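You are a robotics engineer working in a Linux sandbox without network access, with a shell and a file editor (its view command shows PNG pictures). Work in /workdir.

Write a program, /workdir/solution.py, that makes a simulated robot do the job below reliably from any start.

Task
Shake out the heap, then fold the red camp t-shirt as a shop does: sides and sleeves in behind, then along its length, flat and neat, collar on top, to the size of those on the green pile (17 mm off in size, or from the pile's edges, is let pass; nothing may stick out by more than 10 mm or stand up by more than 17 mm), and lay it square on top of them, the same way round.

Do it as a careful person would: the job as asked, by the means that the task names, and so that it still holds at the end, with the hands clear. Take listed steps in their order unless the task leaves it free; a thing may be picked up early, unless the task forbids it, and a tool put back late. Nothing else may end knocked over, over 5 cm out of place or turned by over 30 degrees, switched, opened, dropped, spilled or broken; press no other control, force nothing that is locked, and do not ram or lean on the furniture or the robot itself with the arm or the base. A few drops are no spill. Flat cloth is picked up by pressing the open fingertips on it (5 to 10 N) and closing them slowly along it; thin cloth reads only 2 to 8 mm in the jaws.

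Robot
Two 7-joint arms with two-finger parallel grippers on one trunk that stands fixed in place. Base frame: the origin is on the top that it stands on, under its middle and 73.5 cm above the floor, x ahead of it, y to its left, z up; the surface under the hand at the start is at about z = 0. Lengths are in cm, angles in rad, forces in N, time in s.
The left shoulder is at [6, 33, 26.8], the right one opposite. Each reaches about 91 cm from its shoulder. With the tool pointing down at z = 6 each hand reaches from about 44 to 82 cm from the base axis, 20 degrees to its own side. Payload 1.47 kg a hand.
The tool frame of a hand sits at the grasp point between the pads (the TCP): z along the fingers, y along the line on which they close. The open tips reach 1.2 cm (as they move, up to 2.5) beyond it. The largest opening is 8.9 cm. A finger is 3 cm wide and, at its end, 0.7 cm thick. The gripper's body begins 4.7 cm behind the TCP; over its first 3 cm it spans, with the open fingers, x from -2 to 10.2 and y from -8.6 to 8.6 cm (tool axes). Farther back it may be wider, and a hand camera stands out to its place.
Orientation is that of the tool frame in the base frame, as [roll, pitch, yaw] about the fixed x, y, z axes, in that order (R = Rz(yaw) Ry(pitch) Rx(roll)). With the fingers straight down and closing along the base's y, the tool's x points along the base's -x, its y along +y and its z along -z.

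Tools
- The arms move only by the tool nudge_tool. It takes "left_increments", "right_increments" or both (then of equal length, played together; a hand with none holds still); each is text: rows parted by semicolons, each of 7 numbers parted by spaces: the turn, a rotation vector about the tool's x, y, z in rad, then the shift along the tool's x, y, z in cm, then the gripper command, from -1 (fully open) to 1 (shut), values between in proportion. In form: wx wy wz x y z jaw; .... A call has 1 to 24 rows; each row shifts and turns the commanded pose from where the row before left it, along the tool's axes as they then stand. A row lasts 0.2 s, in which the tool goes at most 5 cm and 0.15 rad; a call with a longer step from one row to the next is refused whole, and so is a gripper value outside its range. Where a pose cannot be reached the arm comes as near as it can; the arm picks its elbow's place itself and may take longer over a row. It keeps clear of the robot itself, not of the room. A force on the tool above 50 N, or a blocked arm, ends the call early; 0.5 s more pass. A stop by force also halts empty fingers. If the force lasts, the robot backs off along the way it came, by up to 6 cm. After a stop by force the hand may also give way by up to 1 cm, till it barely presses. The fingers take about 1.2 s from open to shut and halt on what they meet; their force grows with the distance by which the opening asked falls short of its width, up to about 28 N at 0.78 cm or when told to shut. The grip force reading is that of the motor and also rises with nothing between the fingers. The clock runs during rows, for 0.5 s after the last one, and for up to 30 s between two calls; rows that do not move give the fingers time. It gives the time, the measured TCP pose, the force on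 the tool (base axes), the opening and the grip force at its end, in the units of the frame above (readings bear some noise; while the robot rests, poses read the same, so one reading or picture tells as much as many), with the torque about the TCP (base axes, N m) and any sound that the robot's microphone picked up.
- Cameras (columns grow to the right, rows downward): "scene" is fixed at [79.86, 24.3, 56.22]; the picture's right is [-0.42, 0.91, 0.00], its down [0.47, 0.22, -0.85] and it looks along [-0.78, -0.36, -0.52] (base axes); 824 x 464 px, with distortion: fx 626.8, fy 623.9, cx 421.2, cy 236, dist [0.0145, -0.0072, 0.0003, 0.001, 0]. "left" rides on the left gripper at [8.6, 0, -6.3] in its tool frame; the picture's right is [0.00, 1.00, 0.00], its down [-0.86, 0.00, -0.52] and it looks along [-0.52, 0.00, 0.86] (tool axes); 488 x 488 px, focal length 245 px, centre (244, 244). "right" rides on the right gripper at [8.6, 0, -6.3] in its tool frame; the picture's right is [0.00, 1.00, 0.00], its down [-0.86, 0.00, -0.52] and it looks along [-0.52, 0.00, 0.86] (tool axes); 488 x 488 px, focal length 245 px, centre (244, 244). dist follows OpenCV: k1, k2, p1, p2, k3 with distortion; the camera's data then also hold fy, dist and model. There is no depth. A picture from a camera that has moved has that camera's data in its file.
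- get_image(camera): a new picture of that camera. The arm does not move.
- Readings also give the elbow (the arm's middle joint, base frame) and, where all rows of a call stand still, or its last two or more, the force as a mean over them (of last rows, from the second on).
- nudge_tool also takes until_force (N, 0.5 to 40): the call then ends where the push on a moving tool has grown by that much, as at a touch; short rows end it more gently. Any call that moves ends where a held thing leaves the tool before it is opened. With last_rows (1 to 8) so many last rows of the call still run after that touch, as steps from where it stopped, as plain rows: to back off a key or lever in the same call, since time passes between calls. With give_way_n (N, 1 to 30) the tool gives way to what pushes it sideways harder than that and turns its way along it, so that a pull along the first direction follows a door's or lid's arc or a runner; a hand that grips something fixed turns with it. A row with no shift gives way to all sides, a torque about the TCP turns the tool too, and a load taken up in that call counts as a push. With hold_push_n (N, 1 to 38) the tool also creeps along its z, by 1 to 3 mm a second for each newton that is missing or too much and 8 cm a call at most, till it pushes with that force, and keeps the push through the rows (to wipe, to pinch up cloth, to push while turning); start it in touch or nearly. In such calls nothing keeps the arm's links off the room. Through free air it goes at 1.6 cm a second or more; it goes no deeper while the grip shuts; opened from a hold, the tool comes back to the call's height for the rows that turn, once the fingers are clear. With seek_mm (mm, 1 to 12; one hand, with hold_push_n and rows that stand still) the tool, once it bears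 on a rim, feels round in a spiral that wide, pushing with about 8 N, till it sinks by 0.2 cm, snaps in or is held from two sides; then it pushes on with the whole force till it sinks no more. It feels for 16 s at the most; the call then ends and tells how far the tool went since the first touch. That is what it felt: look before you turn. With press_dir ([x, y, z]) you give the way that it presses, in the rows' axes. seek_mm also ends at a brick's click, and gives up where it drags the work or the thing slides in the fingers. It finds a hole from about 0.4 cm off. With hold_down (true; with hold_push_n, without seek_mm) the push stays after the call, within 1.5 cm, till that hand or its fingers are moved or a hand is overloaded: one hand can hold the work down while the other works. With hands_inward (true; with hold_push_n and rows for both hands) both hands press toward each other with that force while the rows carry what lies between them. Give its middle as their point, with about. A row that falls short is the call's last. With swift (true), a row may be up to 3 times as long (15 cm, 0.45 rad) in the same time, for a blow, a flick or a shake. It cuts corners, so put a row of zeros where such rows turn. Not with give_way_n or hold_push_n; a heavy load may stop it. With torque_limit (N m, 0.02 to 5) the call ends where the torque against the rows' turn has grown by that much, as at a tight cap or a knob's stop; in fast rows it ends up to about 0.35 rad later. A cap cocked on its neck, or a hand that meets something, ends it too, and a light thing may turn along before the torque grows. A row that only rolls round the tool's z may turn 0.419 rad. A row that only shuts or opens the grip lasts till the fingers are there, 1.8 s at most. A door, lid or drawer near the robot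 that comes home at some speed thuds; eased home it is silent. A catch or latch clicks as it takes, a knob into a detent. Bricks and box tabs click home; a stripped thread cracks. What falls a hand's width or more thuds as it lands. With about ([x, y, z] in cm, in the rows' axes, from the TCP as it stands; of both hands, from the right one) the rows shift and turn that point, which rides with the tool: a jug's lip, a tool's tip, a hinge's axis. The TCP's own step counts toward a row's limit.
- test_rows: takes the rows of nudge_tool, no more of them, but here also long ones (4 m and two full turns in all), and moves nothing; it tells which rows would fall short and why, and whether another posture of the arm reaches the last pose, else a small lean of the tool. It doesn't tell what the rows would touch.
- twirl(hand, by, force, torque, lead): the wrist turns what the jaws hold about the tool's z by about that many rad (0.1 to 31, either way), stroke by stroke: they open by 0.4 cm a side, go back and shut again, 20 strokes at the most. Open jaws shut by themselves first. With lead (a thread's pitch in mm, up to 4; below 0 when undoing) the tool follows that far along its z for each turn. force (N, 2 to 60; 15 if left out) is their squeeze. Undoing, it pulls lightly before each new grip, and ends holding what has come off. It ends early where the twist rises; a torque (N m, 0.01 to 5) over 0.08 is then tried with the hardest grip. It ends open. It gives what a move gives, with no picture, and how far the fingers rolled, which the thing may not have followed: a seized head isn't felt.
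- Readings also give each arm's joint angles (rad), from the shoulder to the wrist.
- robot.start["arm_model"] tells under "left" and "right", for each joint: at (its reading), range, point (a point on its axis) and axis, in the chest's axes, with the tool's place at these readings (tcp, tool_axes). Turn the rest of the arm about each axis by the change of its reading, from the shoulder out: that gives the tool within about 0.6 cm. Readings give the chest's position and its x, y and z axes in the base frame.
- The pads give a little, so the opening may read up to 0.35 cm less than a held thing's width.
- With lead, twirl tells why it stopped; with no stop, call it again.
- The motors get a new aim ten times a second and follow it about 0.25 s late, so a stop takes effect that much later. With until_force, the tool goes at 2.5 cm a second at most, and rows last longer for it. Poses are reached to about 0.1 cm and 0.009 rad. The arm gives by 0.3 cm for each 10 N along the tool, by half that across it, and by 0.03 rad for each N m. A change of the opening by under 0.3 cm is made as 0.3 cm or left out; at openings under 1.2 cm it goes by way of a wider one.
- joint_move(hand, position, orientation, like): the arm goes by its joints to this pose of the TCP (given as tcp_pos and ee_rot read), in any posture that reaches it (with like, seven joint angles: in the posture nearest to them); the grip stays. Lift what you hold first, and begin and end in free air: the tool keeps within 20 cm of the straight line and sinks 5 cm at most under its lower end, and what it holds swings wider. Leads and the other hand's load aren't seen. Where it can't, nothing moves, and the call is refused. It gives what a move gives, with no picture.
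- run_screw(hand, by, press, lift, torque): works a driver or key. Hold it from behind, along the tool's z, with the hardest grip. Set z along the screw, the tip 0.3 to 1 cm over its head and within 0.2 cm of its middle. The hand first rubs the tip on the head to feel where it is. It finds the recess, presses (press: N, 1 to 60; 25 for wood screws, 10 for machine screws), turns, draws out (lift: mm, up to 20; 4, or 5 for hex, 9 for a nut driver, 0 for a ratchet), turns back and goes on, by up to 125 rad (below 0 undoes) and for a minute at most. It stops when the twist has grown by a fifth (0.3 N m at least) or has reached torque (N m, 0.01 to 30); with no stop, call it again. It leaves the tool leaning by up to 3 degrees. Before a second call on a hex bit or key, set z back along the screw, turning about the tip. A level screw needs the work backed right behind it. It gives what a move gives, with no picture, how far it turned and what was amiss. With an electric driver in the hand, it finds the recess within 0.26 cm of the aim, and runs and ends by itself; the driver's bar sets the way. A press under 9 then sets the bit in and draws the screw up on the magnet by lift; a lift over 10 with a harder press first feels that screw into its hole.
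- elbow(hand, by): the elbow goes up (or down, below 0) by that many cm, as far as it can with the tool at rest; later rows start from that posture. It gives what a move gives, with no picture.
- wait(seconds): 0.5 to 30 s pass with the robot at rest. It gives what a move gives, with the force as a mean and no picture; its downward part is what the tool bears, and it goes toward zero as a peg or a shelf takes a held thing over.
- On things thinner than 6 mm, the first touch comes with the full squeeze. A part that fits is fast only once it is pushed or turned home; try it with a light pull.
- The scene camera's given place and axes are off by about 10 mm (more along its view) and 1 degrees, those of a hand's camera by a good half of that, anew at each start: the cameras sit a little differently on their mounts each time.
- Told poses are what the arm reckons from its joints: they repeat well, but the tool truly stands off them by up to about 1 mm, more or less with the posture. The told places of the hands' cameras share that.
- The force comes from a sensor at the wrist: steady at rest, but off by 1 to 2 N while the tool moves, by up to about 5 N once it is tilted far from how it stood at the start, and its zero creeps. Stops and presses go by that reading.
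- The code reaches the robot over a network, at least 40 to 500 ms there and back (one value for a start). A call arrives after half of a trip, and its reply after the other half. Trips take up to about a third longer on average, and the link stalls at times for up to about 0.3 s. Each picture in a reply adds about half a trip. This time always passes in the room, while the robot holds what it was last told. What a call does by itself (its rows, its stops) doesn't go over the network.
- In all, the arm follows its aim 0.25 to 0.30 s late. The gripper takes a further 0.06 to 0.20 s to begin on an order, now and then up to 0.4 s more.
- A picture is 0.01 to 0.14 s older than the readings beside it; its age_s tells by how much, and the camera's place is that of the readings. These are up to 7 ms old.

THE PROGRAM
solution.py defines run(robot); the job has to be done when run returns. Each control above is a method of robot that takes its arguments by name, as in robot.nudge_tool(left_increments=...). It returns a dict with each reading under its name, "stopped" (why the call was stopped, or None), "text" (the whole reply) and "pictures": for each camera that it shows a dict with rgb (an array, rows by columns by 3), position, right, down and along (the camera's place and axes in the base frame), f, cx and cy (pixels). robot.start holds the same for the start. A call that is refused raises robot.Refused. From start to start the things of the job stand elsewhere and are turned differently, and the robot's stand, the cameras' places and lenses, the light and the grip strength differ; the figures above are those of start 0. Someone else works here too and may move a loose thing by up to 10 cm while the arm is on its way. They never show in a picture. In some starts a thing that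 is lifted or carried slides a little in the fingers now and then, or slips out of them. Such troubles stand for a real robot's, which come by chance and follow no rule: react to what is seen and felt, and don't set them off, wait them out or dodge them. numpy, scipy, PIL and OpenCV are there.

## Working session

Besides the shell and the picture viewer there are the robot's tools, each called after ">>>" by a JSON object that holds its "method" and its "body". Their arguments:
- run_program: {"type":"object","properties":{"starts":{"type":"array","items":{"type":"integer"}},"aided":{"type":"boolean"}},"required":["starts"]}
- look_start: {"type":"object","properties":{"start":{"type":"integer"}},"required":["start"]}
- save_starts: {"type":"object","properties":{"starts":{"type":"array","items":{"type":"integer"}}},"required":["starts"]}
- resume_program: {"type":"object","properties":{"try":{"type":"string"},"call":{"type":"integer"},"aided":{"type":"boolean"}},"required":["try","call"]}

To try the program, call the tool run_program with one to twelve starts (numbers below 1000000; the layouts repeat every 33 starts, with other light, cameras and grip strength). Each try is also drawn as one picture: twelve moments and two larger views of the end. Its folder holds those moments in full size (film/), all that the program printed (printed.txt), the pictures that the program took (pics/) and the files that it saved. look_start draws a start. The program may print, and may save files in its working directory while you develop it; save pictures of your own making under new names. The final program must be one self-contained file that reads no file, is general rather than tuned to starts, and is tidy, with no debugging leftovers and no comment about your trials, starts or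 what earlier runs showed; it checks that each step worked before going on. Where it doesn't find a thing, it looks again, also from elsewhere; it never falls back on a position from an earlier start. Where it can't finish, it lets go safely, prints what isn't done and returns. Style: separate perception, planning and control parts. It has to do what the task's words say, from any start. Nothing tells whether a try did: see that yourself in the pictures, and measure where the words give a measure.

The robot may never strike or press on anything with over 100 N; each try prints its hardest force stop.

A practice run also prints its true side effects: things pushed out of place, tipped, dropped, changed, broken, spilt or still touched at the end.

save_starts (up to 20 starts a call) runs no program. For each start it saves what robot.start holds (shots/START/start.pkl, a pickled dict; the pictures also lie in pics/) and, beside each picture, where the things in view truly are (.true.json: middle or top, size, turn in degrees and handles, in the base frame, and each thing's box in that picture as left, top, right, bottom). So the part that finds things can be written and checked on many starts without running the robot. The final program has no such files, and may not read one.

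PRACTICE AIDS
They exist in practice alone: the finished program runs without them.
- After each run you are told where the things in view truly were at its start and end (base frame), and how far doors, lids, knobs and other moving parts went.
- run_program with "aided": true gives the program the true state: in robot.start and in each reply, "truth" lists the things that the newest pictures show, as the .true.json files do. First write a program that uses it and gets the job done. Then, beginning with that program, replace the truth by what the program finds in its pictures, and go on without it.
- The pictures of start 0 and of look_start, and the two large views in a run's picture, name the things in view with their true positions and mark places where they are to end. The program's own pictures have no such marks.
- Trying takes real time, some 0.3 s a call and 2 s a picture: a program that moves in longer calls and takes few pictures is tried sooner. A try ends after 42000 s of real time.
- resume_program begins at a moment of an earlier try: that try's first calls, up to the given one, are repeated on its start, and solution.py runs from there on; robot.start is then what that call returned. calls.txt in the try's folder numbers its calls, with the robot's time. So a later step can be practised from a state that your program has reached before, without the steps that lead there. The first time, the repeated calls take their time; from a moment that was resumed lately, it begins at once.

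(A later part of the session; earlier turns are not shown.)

View /workdir/dev/m.png

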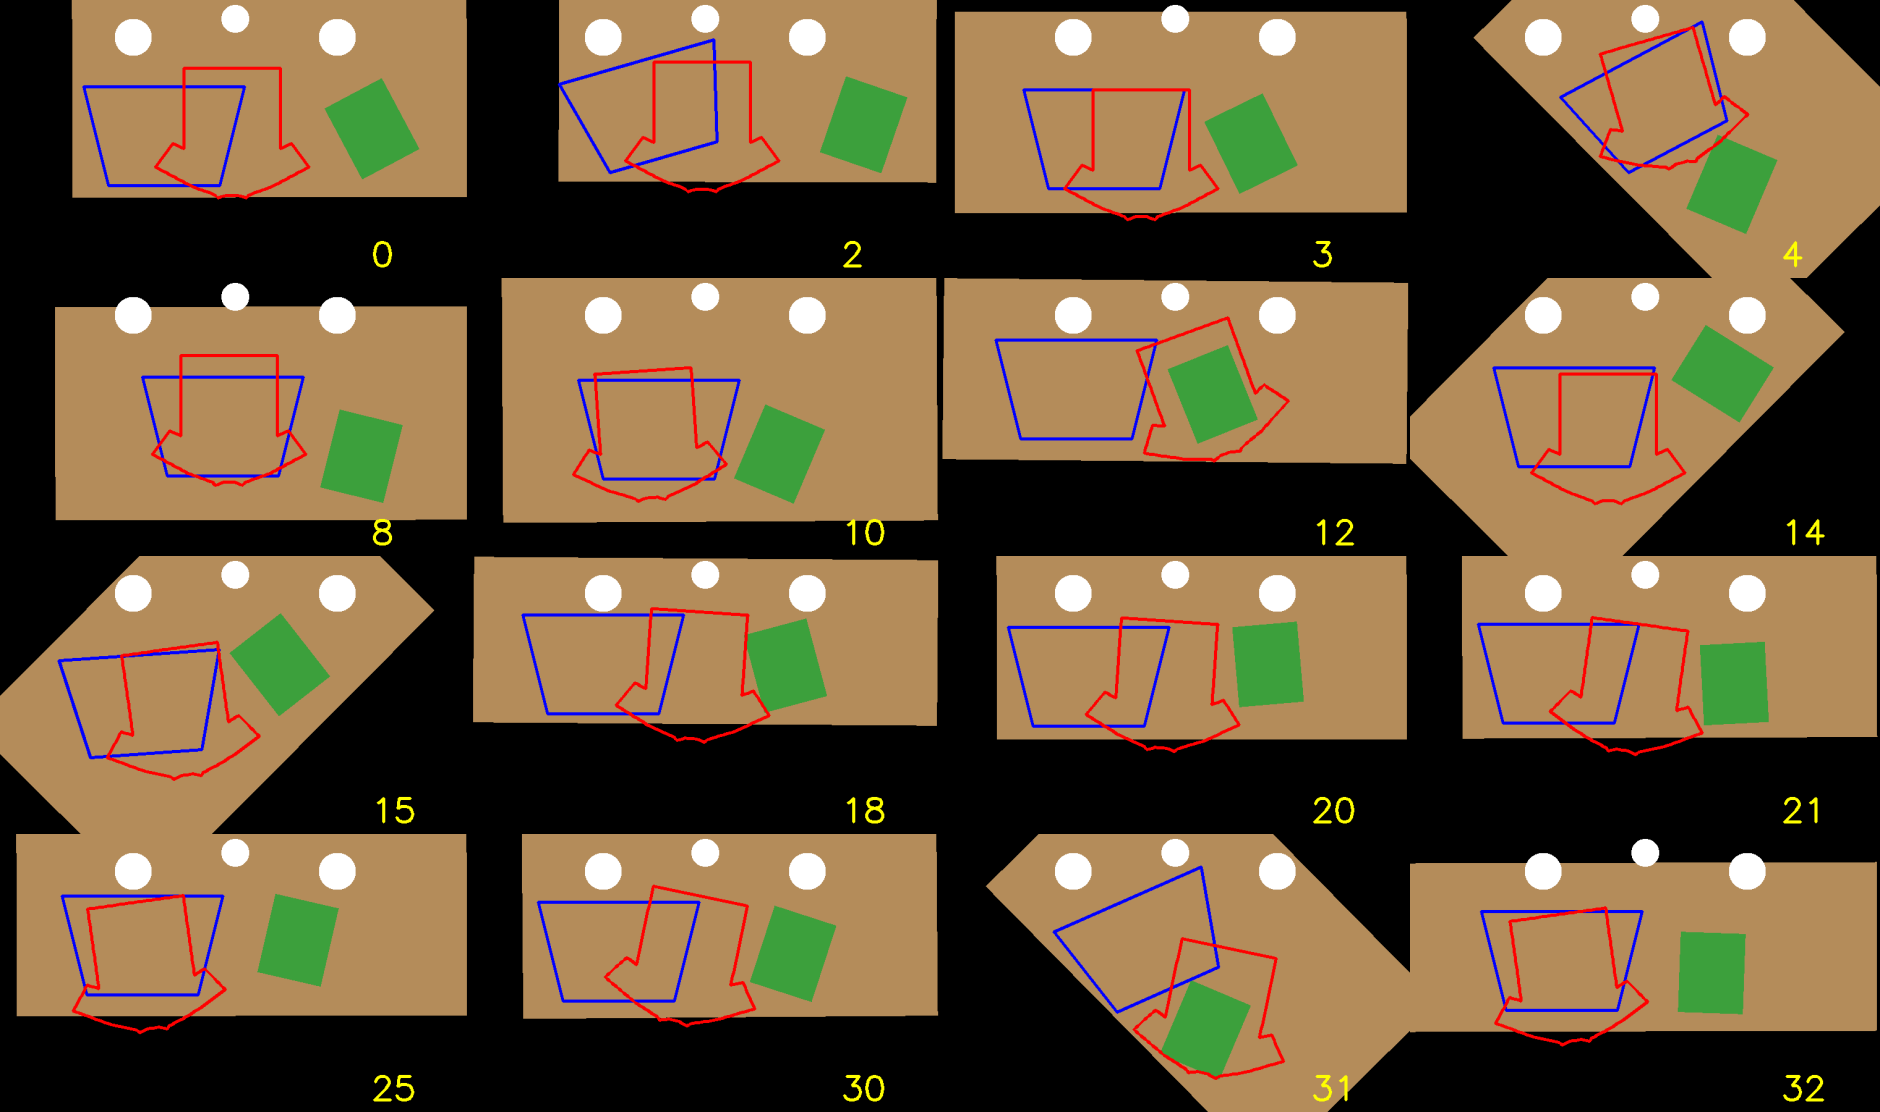

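```bash
cd /workdir && ls -la src dev && cat mk.sh && cat src/a_head.py src/b_maps.py
```

```text
dev:
total 8460
drwxr-xr-x  2 agent agent    4096 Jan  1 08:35 .
drwxr-xr-x 10 agent agent    4096 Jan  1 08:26 ..
-rw-r--r--  1 agent agent    3102 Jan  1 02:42 base.py
-rw-r--r--  1 agent agent     622 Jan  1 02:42 e1.py
-rw-r--r--  1 agent agent    1822 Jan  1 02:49 e2.py
-rw-r--r--  1 agent agent    1321 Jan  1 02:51 e3.py
-rw-r--r--  1 agent agent    1346 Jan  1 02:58 e4.py
-rw-r--r--  1 agent agent    4599 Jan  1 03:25 e5.py
-rw-r--r--  1 agent agent    3743 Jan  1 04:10 f1.py
-rw-r--r--  1 agent agent    1531 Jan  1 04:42 f2.py
-rw-r--r--  1 agent agent    1907 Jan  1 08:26 feas.py
-rw-r--r--  1 agent agent    1596 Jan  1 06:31 fit.py
-rw-r--r--  1 agent agent    2415 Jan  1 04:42 fl.py
-rw-r--r--  1 agent agent    2250 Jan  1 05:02 g1.py
-rw-r--r--  1 agent agent    3774 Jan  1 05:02 gl.py
-rw-r--r--  1 agent agent    1401 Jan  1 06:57 h0.py
-rw-r--r--  1 agent agent    2951 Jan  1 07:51 h1.py
-rw-r--r--  1 agent agent    1580 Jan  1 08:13 lay.py
-rw-r--r--  1 agent agent 1380551 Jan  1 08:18 layouts.pkl
-rw-r--r--  1 agent agent    5527 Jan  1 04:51 lib.py
-rw-r--r--  1 agent agent  296825 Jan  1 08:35 m.png
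-rw-r--r--  1 agent agent 2708845 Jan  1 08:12 m2.png
-rw-r--r--  1 agent agent    1646 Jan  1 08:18 mkl.py
-rw-r--r--  1 agent agent     686 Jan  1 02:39 mont.py
-rw-r--r--  1 agent agent    1851 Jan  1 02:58 perc.py
-rw-r--r--  1 agent agent     785 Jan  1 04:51 r1.py
-rw-r--r--  1 agent agent     386 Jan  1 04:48 s1.py
-rw-r--r--  1 agent agent     134 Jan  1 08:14 s2.py
-rw-r--r--  1 agent agent    1263 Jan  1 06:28 sh.py
-rw-r--r--  1 agent agent    1050 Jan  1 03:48 show.py
-rw-r--r--  1 agent agent     939 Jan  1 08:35 sites.py
-rw-r--r--  1 agent agent    2055 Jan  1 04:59 spy.py
-rw-r--r--  1 agent agent 4106937 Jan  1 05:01 survey.pkl
-rw-r--r--  1 agent agent    1494 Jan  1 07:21 sv.py
-rw-r--r--  1 agent agent     519 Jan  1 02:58 t1.py
-rw-r--r--  1 agent agent     709 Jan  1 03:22 t2.py
-rw-r--r--  1 agent agent     707 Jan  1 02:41 tab.py
-rw-r--r--  1 agent agent     632 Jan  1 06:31 tf.py
-rw-r--r--  1 agent agent    1070 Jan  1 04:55 tp.py
-rw-r--r--  1 agent agent    1190 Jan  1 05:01 tq.py
-rw-r--r--  1 agent agent    1418 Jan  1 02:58 vis.py

src:
total 56
drwxr-xr-x  2 agent agent  4096 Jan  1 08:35 .
drwxr-xr-x 10 agent agent  4096 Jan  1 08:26 ..
-rw-r--r--  1 agent agent  1657 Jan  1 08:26 a_head.py
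-rw-r--r--  1 agent agent  9250 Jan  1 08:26 b_maps.py
-rw-r--r--  1 agent agent  6595 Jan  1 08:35 c_things.py
-rw-r--r--  1 agent agent  3515 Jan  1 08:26 d0_pose.py
-rw-r--r--  1 agent agent  3572 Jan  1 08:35 d1_sites.py
-rw-r--r--  1 agent agent 12003 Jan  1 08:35 d2_moves.py
-rw-r--r--  1 agent agent  3698 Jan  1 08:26 e_control.py
#!/bin/bash
cd /workdir; cat src/a_head.py src/b_maps.py src/c_things.py src/d*.py src/e*.py $(ls src/f*.py 2>/dev/null) "$@" > solution.py && python3 -m py_compile solution.py && date
"""Shake out the red t-shirt, fold it as a shop does and lay it on the green pile.

Lengths are in cm and angles in rad, in the robot's base frame. The file has four parts:
perception (pictures to maps and poses), planning (where to grip and which way to go),
control (hand motions) and the job, which ties them together and checks every step.
"""
import math
from dataclasses import dataclass, replace
from typing import Callable

import cv2
import numpy as np
from scipy import ndimage
from scipy.optimize import least_squares
from scipy.spatial.transform import Rotation

LEFT, RIGHT = HANDS = ("left", "right")
SIDE = {LEFT: 1, RIGHT: -1}
SHOULDER = {LEFT: np.array([6.0, 33.0]), RIGHT: np.array([6.0, -33.0])}
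rad = math.radians


class Setback(Exception):
    """A step did not go as planned."""


def unit(v):
    return np.asarray(v, float) / (np.linalg.norm(v) + 1e-9)


def perp(v):
    return np.array([-v[1], v[0]])


def heading(v):
    return math.atan2(v[1], v[0])


def direction(angle):
    return np.array([math.cos(angle), math.sin(angle)])


def near_angle(angle, reference, period):
    return angle + period * round((reference - angle) / period)


def dense(polygon, step=1.0):
    """Evenly spaced points round a polygon."""
    ends = zip(polygon, np.roll(polygon, -1, axis=0))
    return np.vstack([np.linspace(a, b, math.ceil(np.linalg.norm(b - a) / step), endpoint=False) for a, b in ends])


def mirrored(half):
    """The closed, symmetric polygon of which one half is given."""
    half = np.array(half, float)
    return np.vstack([half, half[::-1] * [-1, 1]])


def other(hand):
    return LEFT if hand == RIGHT else RIGHT


# ---------------------------------------------------------------- perception: maps

CELL = 0.2
ORIGIN = np.array([-6.0, -76.0])
MAP_SHAPE = (450, 760)
GRID = ORIGIN + CELL * np.moveaxis(np.indices(MAP_SHAPE), 0, -1)
CLEAR_ROWS = 282  # below this row a hand camera sees its own fingers
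RED, GREEN, PALE = 0.5, -0.18, 0.33  # limits of View.tint and View.pallor


def to_cell(xy):
    """Column and row of a place on the map."""
    return ((np.asarray(xy) - ORIGIN) / CELL)[..., ::-1]


def to_place(cell):
    return np.asarray(cell, float)[..., ::-1] * CELL + ORIGIN


def sample(image, xy, outside=0.0):
    cell = to_cell(xy)
    return ndimage.map_coordinates(image, [cell[..., 1], cell[..., 0]], output=float, order=1, cval=outside)


def blur(image, cm):
    return cv2.GaussianBlur(image.astype(np.float32), (0, 0), cm / CELL)


def disc(cm):
    size = 2 * round(cm / CELL) + 1
    return cv2.getStructuringElement(cv2.MORPH_ELLIPSE, (size, size))


def grow(mask, cm):
    return cv2.dilate(mask.astype(np.uint8), disc(cm)) > 0


def shrink(mask, cm):
    return cv2.erode(mask.astype(np.uint8), disc(cm)) > 0


def largest_patch(mask):
    count, labels, stats, _ = cv2.connectedComponentsWithStats(mask.astype(np.uint8))
    return labels == 1 + np.argmax(stats[1:, cv2.CC_STAT_AREA]) if count > 1 else mask


def hull(mask):
    filled = np.zeros(mask.shape, np.uint8)
    if mask.any():
        cv2.fillConvexPoly(filled, cv2.convexHull(cv2.findNonZero(mask.astype(np.uint8))), 1)
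    return filled > 0


def area(mask):
    return float(np.count_nonzero(mask)) * CELL ** 2


def clearance(mask):
    """Distance to the mask's outline: positive inside, negative outside."""
    inside = cv2.distanceTransform(mask.astype(np.uint8), cv2.DIST_L2, 5)
    outside = cv2.distanceTransform((~mask).astype(np.uint8), cv2.DIST_L2, 5)
    return np.clip(CELL * np.where(mask, inside - 0.5, 0.5 - outside), -100, 100)


def distance_map(xy):
    return np.linalg.norm(GRID - xy, axis=-1)


def outline(mask):
    contours, _ = cv2.findContours(mask.astype(np.uint8), cv2.RETR_EXTERNAL, cv2.CHAIN_APPROX_NONE)
    return to_place(max(contours, key=len)[:, 0])


class View:
    """A hand camera's picture; mount is the camera's turn and shift from its told place."""

    def __init__(self, hand, picture, mount):
        self.hand, self.picture, self.rgb = hand, picture, np.asarray(picture["rgb"])
        told = np.array([picture["right"], picture["down"], picture["along"]], float).T
        self.axes = told @ Rotation.from_rotvec(mount[:3]).as_matrix()
        self.eye = np.array(picture["position"], float) + told @ mount[3:]
        self.centre = np.array([picture["cx"], picture["cy"]]) - 0.5
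        self.focal = picture["f"]

    def pixel(self, xy, z):
        local = (xy - self.eye[:2]) @ self.axes[:2] + (z - self.eye[2]) * self.axes[2]
        return self.centre + self.focal * local[..., :2] / np.maximum(local[..., 2:], 1e-3)

    def place(self, pixel, z):
        ray = (pixel - self.centre) / self.focal @ self.axes[:, :2].T + self.axes[:, 2]
        return self.eye[:2] + ray[..., :2] * (z - self.eye[2]) / ray[..., 2:]

    def from_above(self, image, z):
        """The image as a map of the plane at height z, and where that plane is in sight."""
        pixel = self.pixel(GRID, z).astype(np.float32)
        seen = (pixel > 1).all(-1) & (pixel < [image.shape[1] - 2, CLEAR_ROWS]).all(-1)
        pixel = np.clip(pixel, -5, 5000)
        return cv2.remap(image, pixel, None, cv2.INTER_LINEAR, borderMode=cv2.BORDER_REPLICATE), seen

    def log_colour(self):
        return np.log(cv2.GaussianBlur(self.rgb.astype(np.float32), (0, 0), 0.6) + 6)

    def tint(self):
        """Positive on red and negative on green; wood, greys and shadows lie near zero."""
        colour = self.log_colour()
        tint = colour[..., 0] + colour[..., 2] - 2 * colour[..., 1]
        return tint - np.median(tint[:CLEAR_ROWS])

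    def pallor(self):
        """Positive on white print, near or below zero on wood and on red cloth."""
        colour = self.log_colour()
        pallor = colour[..., 2] - colour[..., 0]
        return pallor - np.median(pallor[:CLEAR_ROWS])

    def grain(self):
        """The fine texture of the table's plane with even contrast, and where it is seen."""
        grey, seen = self.from_above(self.log_colour()[..., :2].mean(-1), 0.0)
        tint, _ = self.from_above(self.tint(), 0.0)
        fine = blur(grey, 0.2) - blur(grey, 1.0)
        cloth = grow(shrink((tint > RED) | (tint < GREEN), 1.0), 2.0)
        return fine / np.sqrt(blur(fine ** 2, 2.0) + 2e-5), seen & ~cloth


def grain_matches(first, second, reach):
    """Places at which two grain maps show the same wood: both places and a weight matrix."""
    (a, seen_a), (b, seen_b) = first, second
    half, search = 20, round(reach / CELL)
    room = half + search
    usable = ndimage.minimum_filter(seen_a & seen_b, 2 * half + 1)
    usable[:room] = usable[-room:] = usable[:, :room] = usable[:, -room:] = False
    for row, col in np.argwhere(usable[::half, ::half]) * half:
        score = cv2.matchTemplate(b[row - room:row + room + 1, col - room:col + room + 1],
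                                  a[row - half:row + half + 1, col - half:col + half + 1], cv2.TM_CCOEFF_NORMED)
        i, j = np.unravel_index(np.argmax(score), score.shape)
        if score[i, j] < 0.7 or not (0 < i < 2 * search and 0 < j < 2 * search):
            continue
        s = score[i - 1:i + 2, j - 1:j + 2]
        mixed = (s[0, 2] + s[2, 0] - s[0, 0] - s[2, 2]) / 4
        sharpness = np.array([[2 * s[1, 1] - s[0, 1] - s[2, 1], mixed], [mixed, 2 * s[1, 1] - s[1, 0] - s[1, 2]]])
        values, vectors = np.linalg.eigh(sharpness)
        if values[0] > 1e-3:
            peak = np.linalg.solve(sharpness, [(s[2, 1] - s[0, 1]) / 2, (s[1, 2] - s[1, 0]) / 2])
            place = GRID[row, col]
            yield place, place + CELL * (np.array([i, j]) - search + np.clip(peak, -1, 1)), \
                vectors * np.sqrt(np.minimum(values / 0.1, 1)) @ vectors.T


def calibrate(pictures):
    """The mounts of both hand cameras that make the table's grain agree in all (hand, picture)."""
    spread = np.tile([0.012] * 3 + [0.6] * 3, 2)
    guess = np.zeros(12)

    def mounts_of(x):
        return dict(zip(HANDS, (x * spread).reshape(2, 6)))

    def views_of(x):
        return [View(hand, picture, mounts_of(x)[hand]) for hand, picture in pictures]

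    for reach in (3.0, 1.0):
        views = views_of(guess)
        grains = [view.grain() for view in views]
        links = []
        for i in range(len(views)):
            for j in range(i):
                found = list(grain_matches(grains[i], grains[j], reach))
                if found:
                    a, b, weight = (np.array(column) for column in zip(*found))
                    links.append((i, j, views[i].pixel(a, 0.0), views[j].pixel(b, 0.0), weight))

        def misfit(x):
            now = views_of(x)
            gaps = [np.einsum("nij,nj->ni", weight, now[i].place(a, 0.0) - now[j].place(b, 0.0)).ravel()
                    for i, j, a, b, weight in links]
            return np.concatenate(gaps + [0.1 * x])

        for tolerance in (0.1 * reach, 0.04):
            guess = least_squares(misfit, guess, loss="cauchy", f_scale=tolerance).x
    return mounts_of(guess)


def find_table(views):
    """Mask of the table top: the rectangle within which views from different places agree."""
    grains = [view.grain() for view in views]
    total, count = np.zeros(MAP_SHAPE), np.zeros(MAP_SHAPE)
    for i, (a, seen_a) in enumerate(grains):
        for b, seen_b in grains[:i]:
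            both = seen_a & seen_b
            total += both * blur(a * b, 1.0) / np.sqrt(blur(a * a, 1.0) * blur(b * b, 1.0) + 1e-3)
            count += both
    agreement = total / np.maximum(count, 1)
    vote = np.where(count > 0, np.clip(agreement - 0.42, -0.3, 0.3), -0.01)
    for view in views:
        tint, seen = view.from_above(view.tint(), 3.0)
        for cloth in (tint > RED, tint < GREEN):
            vote[grow(largest_patch(shrink(cloth & seen, 1.0)), 4.0) & (vote < 0)] = 0.0
    mean = sum(grain * seen for grain, seen in grains) / np.maximum(sum(seen for _, seen in grains), 1)
    slope_x, slope_y = np.gradient(mean)
    turn = np.angle((((slope_x + 1j * slope_y) ** 2)[agreement > 0.6]).sum()) / 2
    axes = np.array([direction(turn), perp(direction(turn))])
    steps = np.arange(-100, 100, 0.5)
    votes = sample(vote, np.stack(np.meshgrid(steps, steps, indexing="ij"), -1) @ axes)
    spans = [slice(0, len(steps)), slice(0, len(steps))]
    spans[1] = best_span(np.maximum(votes, -0.02).sum(0))
    for _ in range(3):
        spans[0] = best_span(votes[:, spans[1]].sum(1))
        spans[1] = best_span(votes[spans[0]].sum(0))
    along = GRID @ axes.T
    low, high = np.array([[steps[s.start], steps[s.stop - 1]] for s in spans]).T
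    return ((along > low + 0.7) & (along < high - 0.7)).all(-1)


def best_span(values):
    """The slice of values with the greatest sum."""
    sums = np.concatenate([[0], np.cumsum(values)])
    stop = int(np.argmax(sums - np.minimum.accumulate(sums)))
    return slice(int(np.argmin(sums[:stop + 1])), max(stop, 1))
```

```bash
cd /workdir && cat src/c_things.py src/d0_pose.py src/d1_sites.py
```

```text
# ---------------------------------------------------------------- perception: pile and shirt

PILE_TOP = 5.1

# The outline of the flat shirt: across from its middle, and along from the hem.
HALF_WIDTH, LENGTH = 15.6, 42.0
SLEEVE_TIP = np.array([24.8, 32.0])
OUTLINE = dense(mirrored([[HALF_WIDTH, 0.0], [HALF_WIDTH, 26.0], [19.2, 24.4], SLEEVE_TIP, [13.4, 38.1],
                          [5.3, 41.1], [4.5, LENGTH], [1.8, 41.1]]))


@dataclass
class Frame:
    """A place on the map with a direction; across counts to the left of ahead."""
    centre: np.ndarray
    ahead: np.ndarray

    def outward(self, hand):
        return SIDE[hand] * perp(self.ahead)

    def at(self, across, along):
        return self.centre + across * perp(self.ahead) + along * self.ahead

    def local(self, xy):
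        return (xy - self.centre) @ np.array([perp(self.ahead), self.ahead]).T


@dataclass
class Box(Frame):
    width: float
    length: float

    def mask(self, margin=0.0):
        return (np.abs(self.local(GRID)) < np.array([self.width, self.length]) / 2 + margin).all(-1)


@dataclass
class Cloth:
    """A shirt on the map: all of it, its white print, and whether the picture holds all of it."""
    mask: np.ndarray
    printed: np.ndarray
    whole: bool

    def middle(self):
        return GRID[self.mask].mean(0)

    def shows_front(self):
        return area(self.printed) > 6.0

    def edge(self, point, outward, band=1.2):
        """The outermost place of the cloth on the line through a point."""
        offsets = GRID[self.mask] - point
        offsets = offsets[np.abs(offsets @ perp(outward)) < band]
        if not len(offsets):
            raise Setback("the shirt is not where it should be")
        return point + outward * (np.percentile(offsets @ outward, 99) + 0.2)

    def corner(self, merit):
        """The outline's point that is best in merit and sharpness, and the way into the cloth."""
        points, kernel = outline(self.mask), disc(3.5).astype(np.float32)
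        bluntness = sample(cv2.filter2D(self.mask.astype(np.float32), -1, kernel / kernel.sum()), points)
        tip = points[np.argmax(merit(points) - 20 * bluntness)]
        return tip, unit(GRID[self.mask & (distance_map(tip) < 4)].mean(0) - tip)

    def box(self, ahead, play):
        """The tightest box round the cloth that points within play of the given way."""
        points = GRID[self.mask][::3]

        def box_for(turn, trim):
            axes = np.array([perp(direction(turn)), direction(turn)])
            low, high = np.percentile(points @ axes.T, [trim, 100 - trim], axis=0)
            return Box((low + high) / 2 @ axes, axes[1], *(high - low) * 100 / (100 - 2 * trim))

        turns = heading(ahead) + np.arange(-play, play + 1e-6, rad(0.5))
        sizes = [box.width * box.length for box in (box_for(turn, 2.0) for turn in turns)]
        return box_for(turns[np.argmin(ndimage.gaussian_filter1d(sizes, 3))], 0.4)

    def folded_box(self):
        """The box of a folded shirt; ahead runs from the collar to the fold, where the print lies."""
        return self.box(GRID[self.printed].mean(0) - self.middle(), rad(30))


def find_cloth(view, z, colour, within):
    """The largest patch of red or green cloth, taken to lie at height z; None where there is none."""
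    tint, seen = view.from_above(view.tint(), z)
    pallor, _ = view.from_above(view.pallor(), z)
    dyed = (tint > RED if colour == "red" else tint < GREEN) & seen & within
    dyed &= largest_patch(grow(shrink(dyed, 0.4), 1.0))
    pale = (pallor > PALE) & seen & ~dyed
    mask = ndimage.binary_fill_holes(dyed | (grow(pale, 0.4) & hull(dyed)))
    mask = largest_patch(shrink(grow(mask, 0.4), 0.4))
    if area(mask) < 60:
        return None
    return Cloth(mask, pale & shrink(mask, 0.6), not (grow(mask, 0.6) & ~seen).any())


def find_hem(cloth, outward):
    """The hem's middle and the way into the body, where the cloth ends in a hem on the given side."""
    a, b = (cloth.corner(lambda points: points @ (outward + side * perp(outward)))[0] for side in (1, -1))
    inward, width = perp(unit(b - a)), np.linalg.norm(b - a)
    hem = Frame((a + b) / 2, -np.sign(inward @ outward) * inward)
    body = Box(hem.at(0, 6), hem.ahead, width, 12.0)
    missing = area(body.mask() & ~cloth.mask)
    spare = area(cloth.mask & ~body.mask(2.0) & (hem.local(GRID)[..., 1] < 10))
    return hem if 25 < width < 35 and missing < 50 and spare < 45 else None


@dataclass
class Spread:
    """The spread shirt: the middle of its hem, and the steps for 1 cm across and along it."""
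    hem: np.ndarray
    axes: np.ndarray

    def at(self, across, along):
        return self.hem + np.array([across, along]) @ self.axes

    def frame(self):
        return Frame(self.hem, unit(self.axes[1]))


def fit_spread(cloth, hem, table, sides=HANDS):
    """Lays the flat shirt's outline on the cloth; also gives the share of the body's outline that fits."""
    depth = clearance(cloth.mask)

    def spread_of(x):
        along = direction(x[2])
        return Spread(x[:2], np.array([(1 + x[3]) * perp(along) + x[5] * along, (1 + x[4]) * along]))

    def misfit(x):
        spread = spread_of(x)
        return np.concatenate([sample(depth, spread.hem + points @ spread.axes, -20.0), 12 * x[3:]])

    guess = np.array([*hem.centre, heading(hem.ahead), 0, 0, 0])
    unfolded = np.any([SIDE[side] * OUTLINE[:, 0] > -7 for side in sides], axis=0)
    points = OUTLINE[unfolded & (sample(table, hem.centre + OUTLINE @ spread_of(guess).axes) > 0.5)]
    for tolerance in (2.0, 0.7, 0.3):
        guess = least_squares(misfit, guess, loss="cauchy", f_scale=tolerance, x_scale=[1, 1] + [0.05] * 4).x
    body = (points[:, 1] < 22) | (np.abs(points[:, 0]) < 9)
    return spread_of(guess), float(np.mean(np.abs(misfit(guess)[:-3][body]) < 1.0))


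def sleeve_tip(cloth, spread, side):
    frame = spread.frame()
    way = frame.outward(side) + 0.3 * frame.ahead
    return cloth.corner(lambda points: 1.5 * points @ way - 50 * (frame.local(points)[:, 1] < 22))[0]


def sleeve_is_out(cloth, spread, side):
    across, along = np.linalg.solve(spread.axes.T, sleeve_tip(cloth, spread, side) - spread.hem)
    return SIDE[side] * across > SLEEVE_TIP[0] - 1.6 and abs(along - SLEEVE_TIP[1]) < 2.2


def side_error(cloth, frame, side, half_width):
    """How far a folded side's edge strays from its line."""
    line = [frame.at(SIDE[side] * half_width, along) for along in np.arange(2.0, 35.0, 2.0)]
    return max(abs((cloth.edge(point, frame.outward(side)) - point) @ frame.outward(side)) for point in line)


# ---------------------------------------------------------------- planning: hand poses

FINGER = 2.5  # the nearly shut fingertips reach this far beyond the TCP
NO_LEAN = np.zeros(2)


def leaning(lean):
    return Rotation.from_rotvec([lean[1], -lean[0], 0]).as_matrix()


@dataclass
class Pose:
    """A hand's fingertips, its turn about the vertical, the way its fingers lean, and its opening.

    The camera stands out opposite to the yaw's direction, and the fingers close across it.
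    """
    tip: np.ndarray
    yaw: float
    lean: np.ndarray
    gap: float

    @property
    def xy(self):
        return self.tip[:2]

    def axes(self):
        return leaning(self.lean) @ Rotation.from_rotvec([0, 0, self.yaw]).as_matrix() @ np.diag([-1.0, 1.0, -1.0])

    def tcp(self):
        return self.tip - FINGER * self.axes()[:, 2]

    def blend(self, to, share):
        return Pose(*(a + (b - a) * share for a, b in zip(vars(self).values(), vars(to).values())))

    def rows_to(self, to, step, turn):
        swing = abs(to.yaw - self.yaw) + np.linalg.norm(to.lean - self.lean)
        way = np.linalg.norm(to.tip - self.tip) + FINGER * np.linalg.norm(to.lean - self.lean)
        return math.ceil(max(way / step, swing / turn) - 1e-6)

    def shifted(self, xy=(0.0, 0.0), z=0.0, **changes):
        return replace(self, tip=self.tip + [*xy, z], **changes)


def easy_yaw(hand, xy):
    """The yaw in the middle of the wrist's range; the camera then faces away from the shoulder."""
    return heading(np.asarray(xy[:2]) - SHOULDER[hand]) + SIDE[hand] * math.pi


def camera_yaw(hand, xy, camera):
    """The yaw with which the camera stands out the given way."""
    return near_angle(heading(-camera), easy_yaw(hand, xy), 2 * math.pi)


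def reach_lean(hand, tip, wanted):
    """The lean nearest to the wanted one that keeps the wrist within the arm's reach."""
    away = np.asarray(tip[:2]) - SHOULDER[hand]
    out, radius = unit(away), np.linalg.norm(away)
    for extra in sorted(range(-70, 76), key=abs):
        lean = wanted + out * rad(extra)
        tilt, bend = np.linalg.norm(lean), lean @ out
        wrist = radius * out - unit(lean) * 27.2 * math.sin(tilt) - out * 7.6 * math.cos(bend)
        height = tip[2] + 27.2 * math.cos(tilt) - 7.6 * math.sin(bend) - 26.8
        if wrist @ out > 6.0 and 12.5 < math.hypot(np.linalg.norm(wrist), height) < 62.5:
            return lean
    return out * rad(60 if radius > 40 else -30)


def pose_at(hand, xy, z, yaw, gap=0.0, lean=NO_LEAN):
    tip = np.array([xy[0], xy[1], z], float)
    return Pose(tip, yaw, reach_lean(hand, tip, lean), gap)


def moved(hand, pose, xy=(0.0, 0.0), z=0.0, gap=None):
    """A shifted pose that stays within reach."""
    return pose_at(hand, pose.xy + xy, pose.tip[2] + z, pose.yaw, pose.gap if gap is None else gap, pose.lean)


def view_pose(eye, yaw):
    """The pose in which a hand's camera is at eye and looks down with the fingers out of the way."""
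    pose = Pose(np.zeros(3), yaw, -direction(yaw) * rad(13.5), 4.0)
    return replace(pose, tip=np.asarray(eye, float) - pose.axes() @ [8.6, 0.0, -6.3 - FINGER])


def parked(hand, yaw):
    xy = np.array([27.0, SIDE[hand] * 47.0])
    return pose_at(hand, xy, 28, float(np.clip(yaw, easy_yaw(hand, xy) - 1.6, easy_yaw(hand, xy) + 1.6)), 4.0)


SURVEY = [{hand: view_pose((x, SIDE[hand] * y, z), SIDE[hand] * rad(yaw)) for hand in HANDS}
          for x, y, z, yaw in [(30, 30, 56, 100), (42, 20, 58, 180), (29, 34, 60, 180), (41, 22, 46, 260)]]


# ---------------------------------------------------------------- planning: where to work


class Room:
    """The free part of the table, as maps of the distance to its edges and to what stands on it."""

    def __init__(self, table, pile):
        self.table, self.pile = table, pile
        self.to_edge = clearance(table)
        self.to_pile = -clearance(replace(pile, width=21.0, length=26.0).mask())
        self.to_shoulder = {hand: distance_map(SHOULDER[hand]) for hand in HANDS}
        self.to_robot = np.minimum(np.minimum(*self.to_shoulder.values()) - 6.0, distance_map([0, 0]) - 4.5)

    def can_pinch(self, points, hand):
        radius = sample(self.to_shoulder[hand], points)
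        return ((sample(self.to_edge, points) > 0) & (sample(self.to_pile, points) > 1.5)
                & (sample(self.to_robot, points) > 7) & (radius < 80))

    def reach_needs(self, hand, points, weight=1.0):
        radius = self.to_shoulder[hand]
        return [(radius, 15.5, 2 * weight, points), (radius, 20.0, 0.1 * weight, points),
                (-radius, -80.0, weight, points), (-radius, -70.0, 0.03 * weight, points)]

    def airing_site(self):
        """Where the shirt is trailed and draped while it is opened out; its centre lies between the hands."""
        drape = dense(mirrored([[26, -1], [18, 31]]), 4.0)
        needs = [(self.to_edge, 2.0, 0.5, [[25, 0], [-25, 0], [17, 33], [-17, 33]]), (self.to_edge, 2.0, 0.2, [[24, 15]]),
                 (self.to_edge, 7.0, 0.02, drape), (self.to_pile, 1.0, 0.5, drape), (self.to_pile, 6.0, 0.02, drape),
                 (self.to_pile, 3.0, 0.3, [[24, 15], [17, 32]]), (self.to_robot, 2.0, 1.0, drape)]
        for hand in HANDS:
            needs += self.reach_needs(hand, [[SIDE[hand] * 22, -2], [SIDE[hand] * 14, 32]])
        return best_site(needs + self.reach_needs(RIGHT, [[24, 0], [24, 15]], 0.5))

    def folding_site(self):
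        """Where the shirt is laid flat and folded; its centre is where the hands hold the hem."""
        shirt = OUTLINE[::3] - [0, 2]
        body, top = shirt[shirt[:, 1] < 31], shirt[shirt[:, 1] >= 31]
        tips = [[26, 29], [-26, 29]]
        needs = [(self.to_edge, 1.0, 3.0, tips), (self.to_edge, 4.0, 0.1, tips), (self.to_edge, 2.0, 0.02, top),
                 (self.to_pile, 0.0, 2.0, np.vstack([body, tips])), (self.to_pile, 4.0, 0.1, np.vstack([body, tips])),
                 (self.to_pile, 1.0, 0.2, top), (self.to_robot, 3.0, 2.0, body), (self.to_robot, 14.0, 0.02, body)]
        for hand in HANDS:
            side = SIDE[hand]
            needs += self.reach_needs(hand, [[side * 14, -1], [side * 23, 29], [side * 7, 38]])
        return best_site(needs)


def best_site(needs):
    """The frame that best meets the needs: (map, least value, weight, points in the frame)."""
    centres = np.stack(np.meshgrid(np.arange(8.0, 36), np.arange(-40.0, 25), indexing="ij"), -1).reshape(-1, 2)
    best = (math.inf, None)
    for turn in rad(4) * np.arange(-10, 11):
        axes = np.array([perp(direction(turn)), direction(turn)])
        cost = 15 * turn ** 2 + 0.003 * np.abs(centres - [21, -4]).sum(1)
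        for field, least, weight, points in needs:
            cell = to_cell(centres[:, None] + np.asarray(points) @ axes).round().astype(int)
            value = field[cell[..., 1].clip(0, MAP_SHAPE[0] - 1), cell[..., 0].clip(0, MAP_SHAPE[1] - 1)]
            cost += weight * np.maximum(least - value, 0).max(1) ** 2
        if cost.min() < best[0]:
            best = (cost.min(), Frame(centres[np.argmin(cost)], axes[1]))
    return best[1]
```

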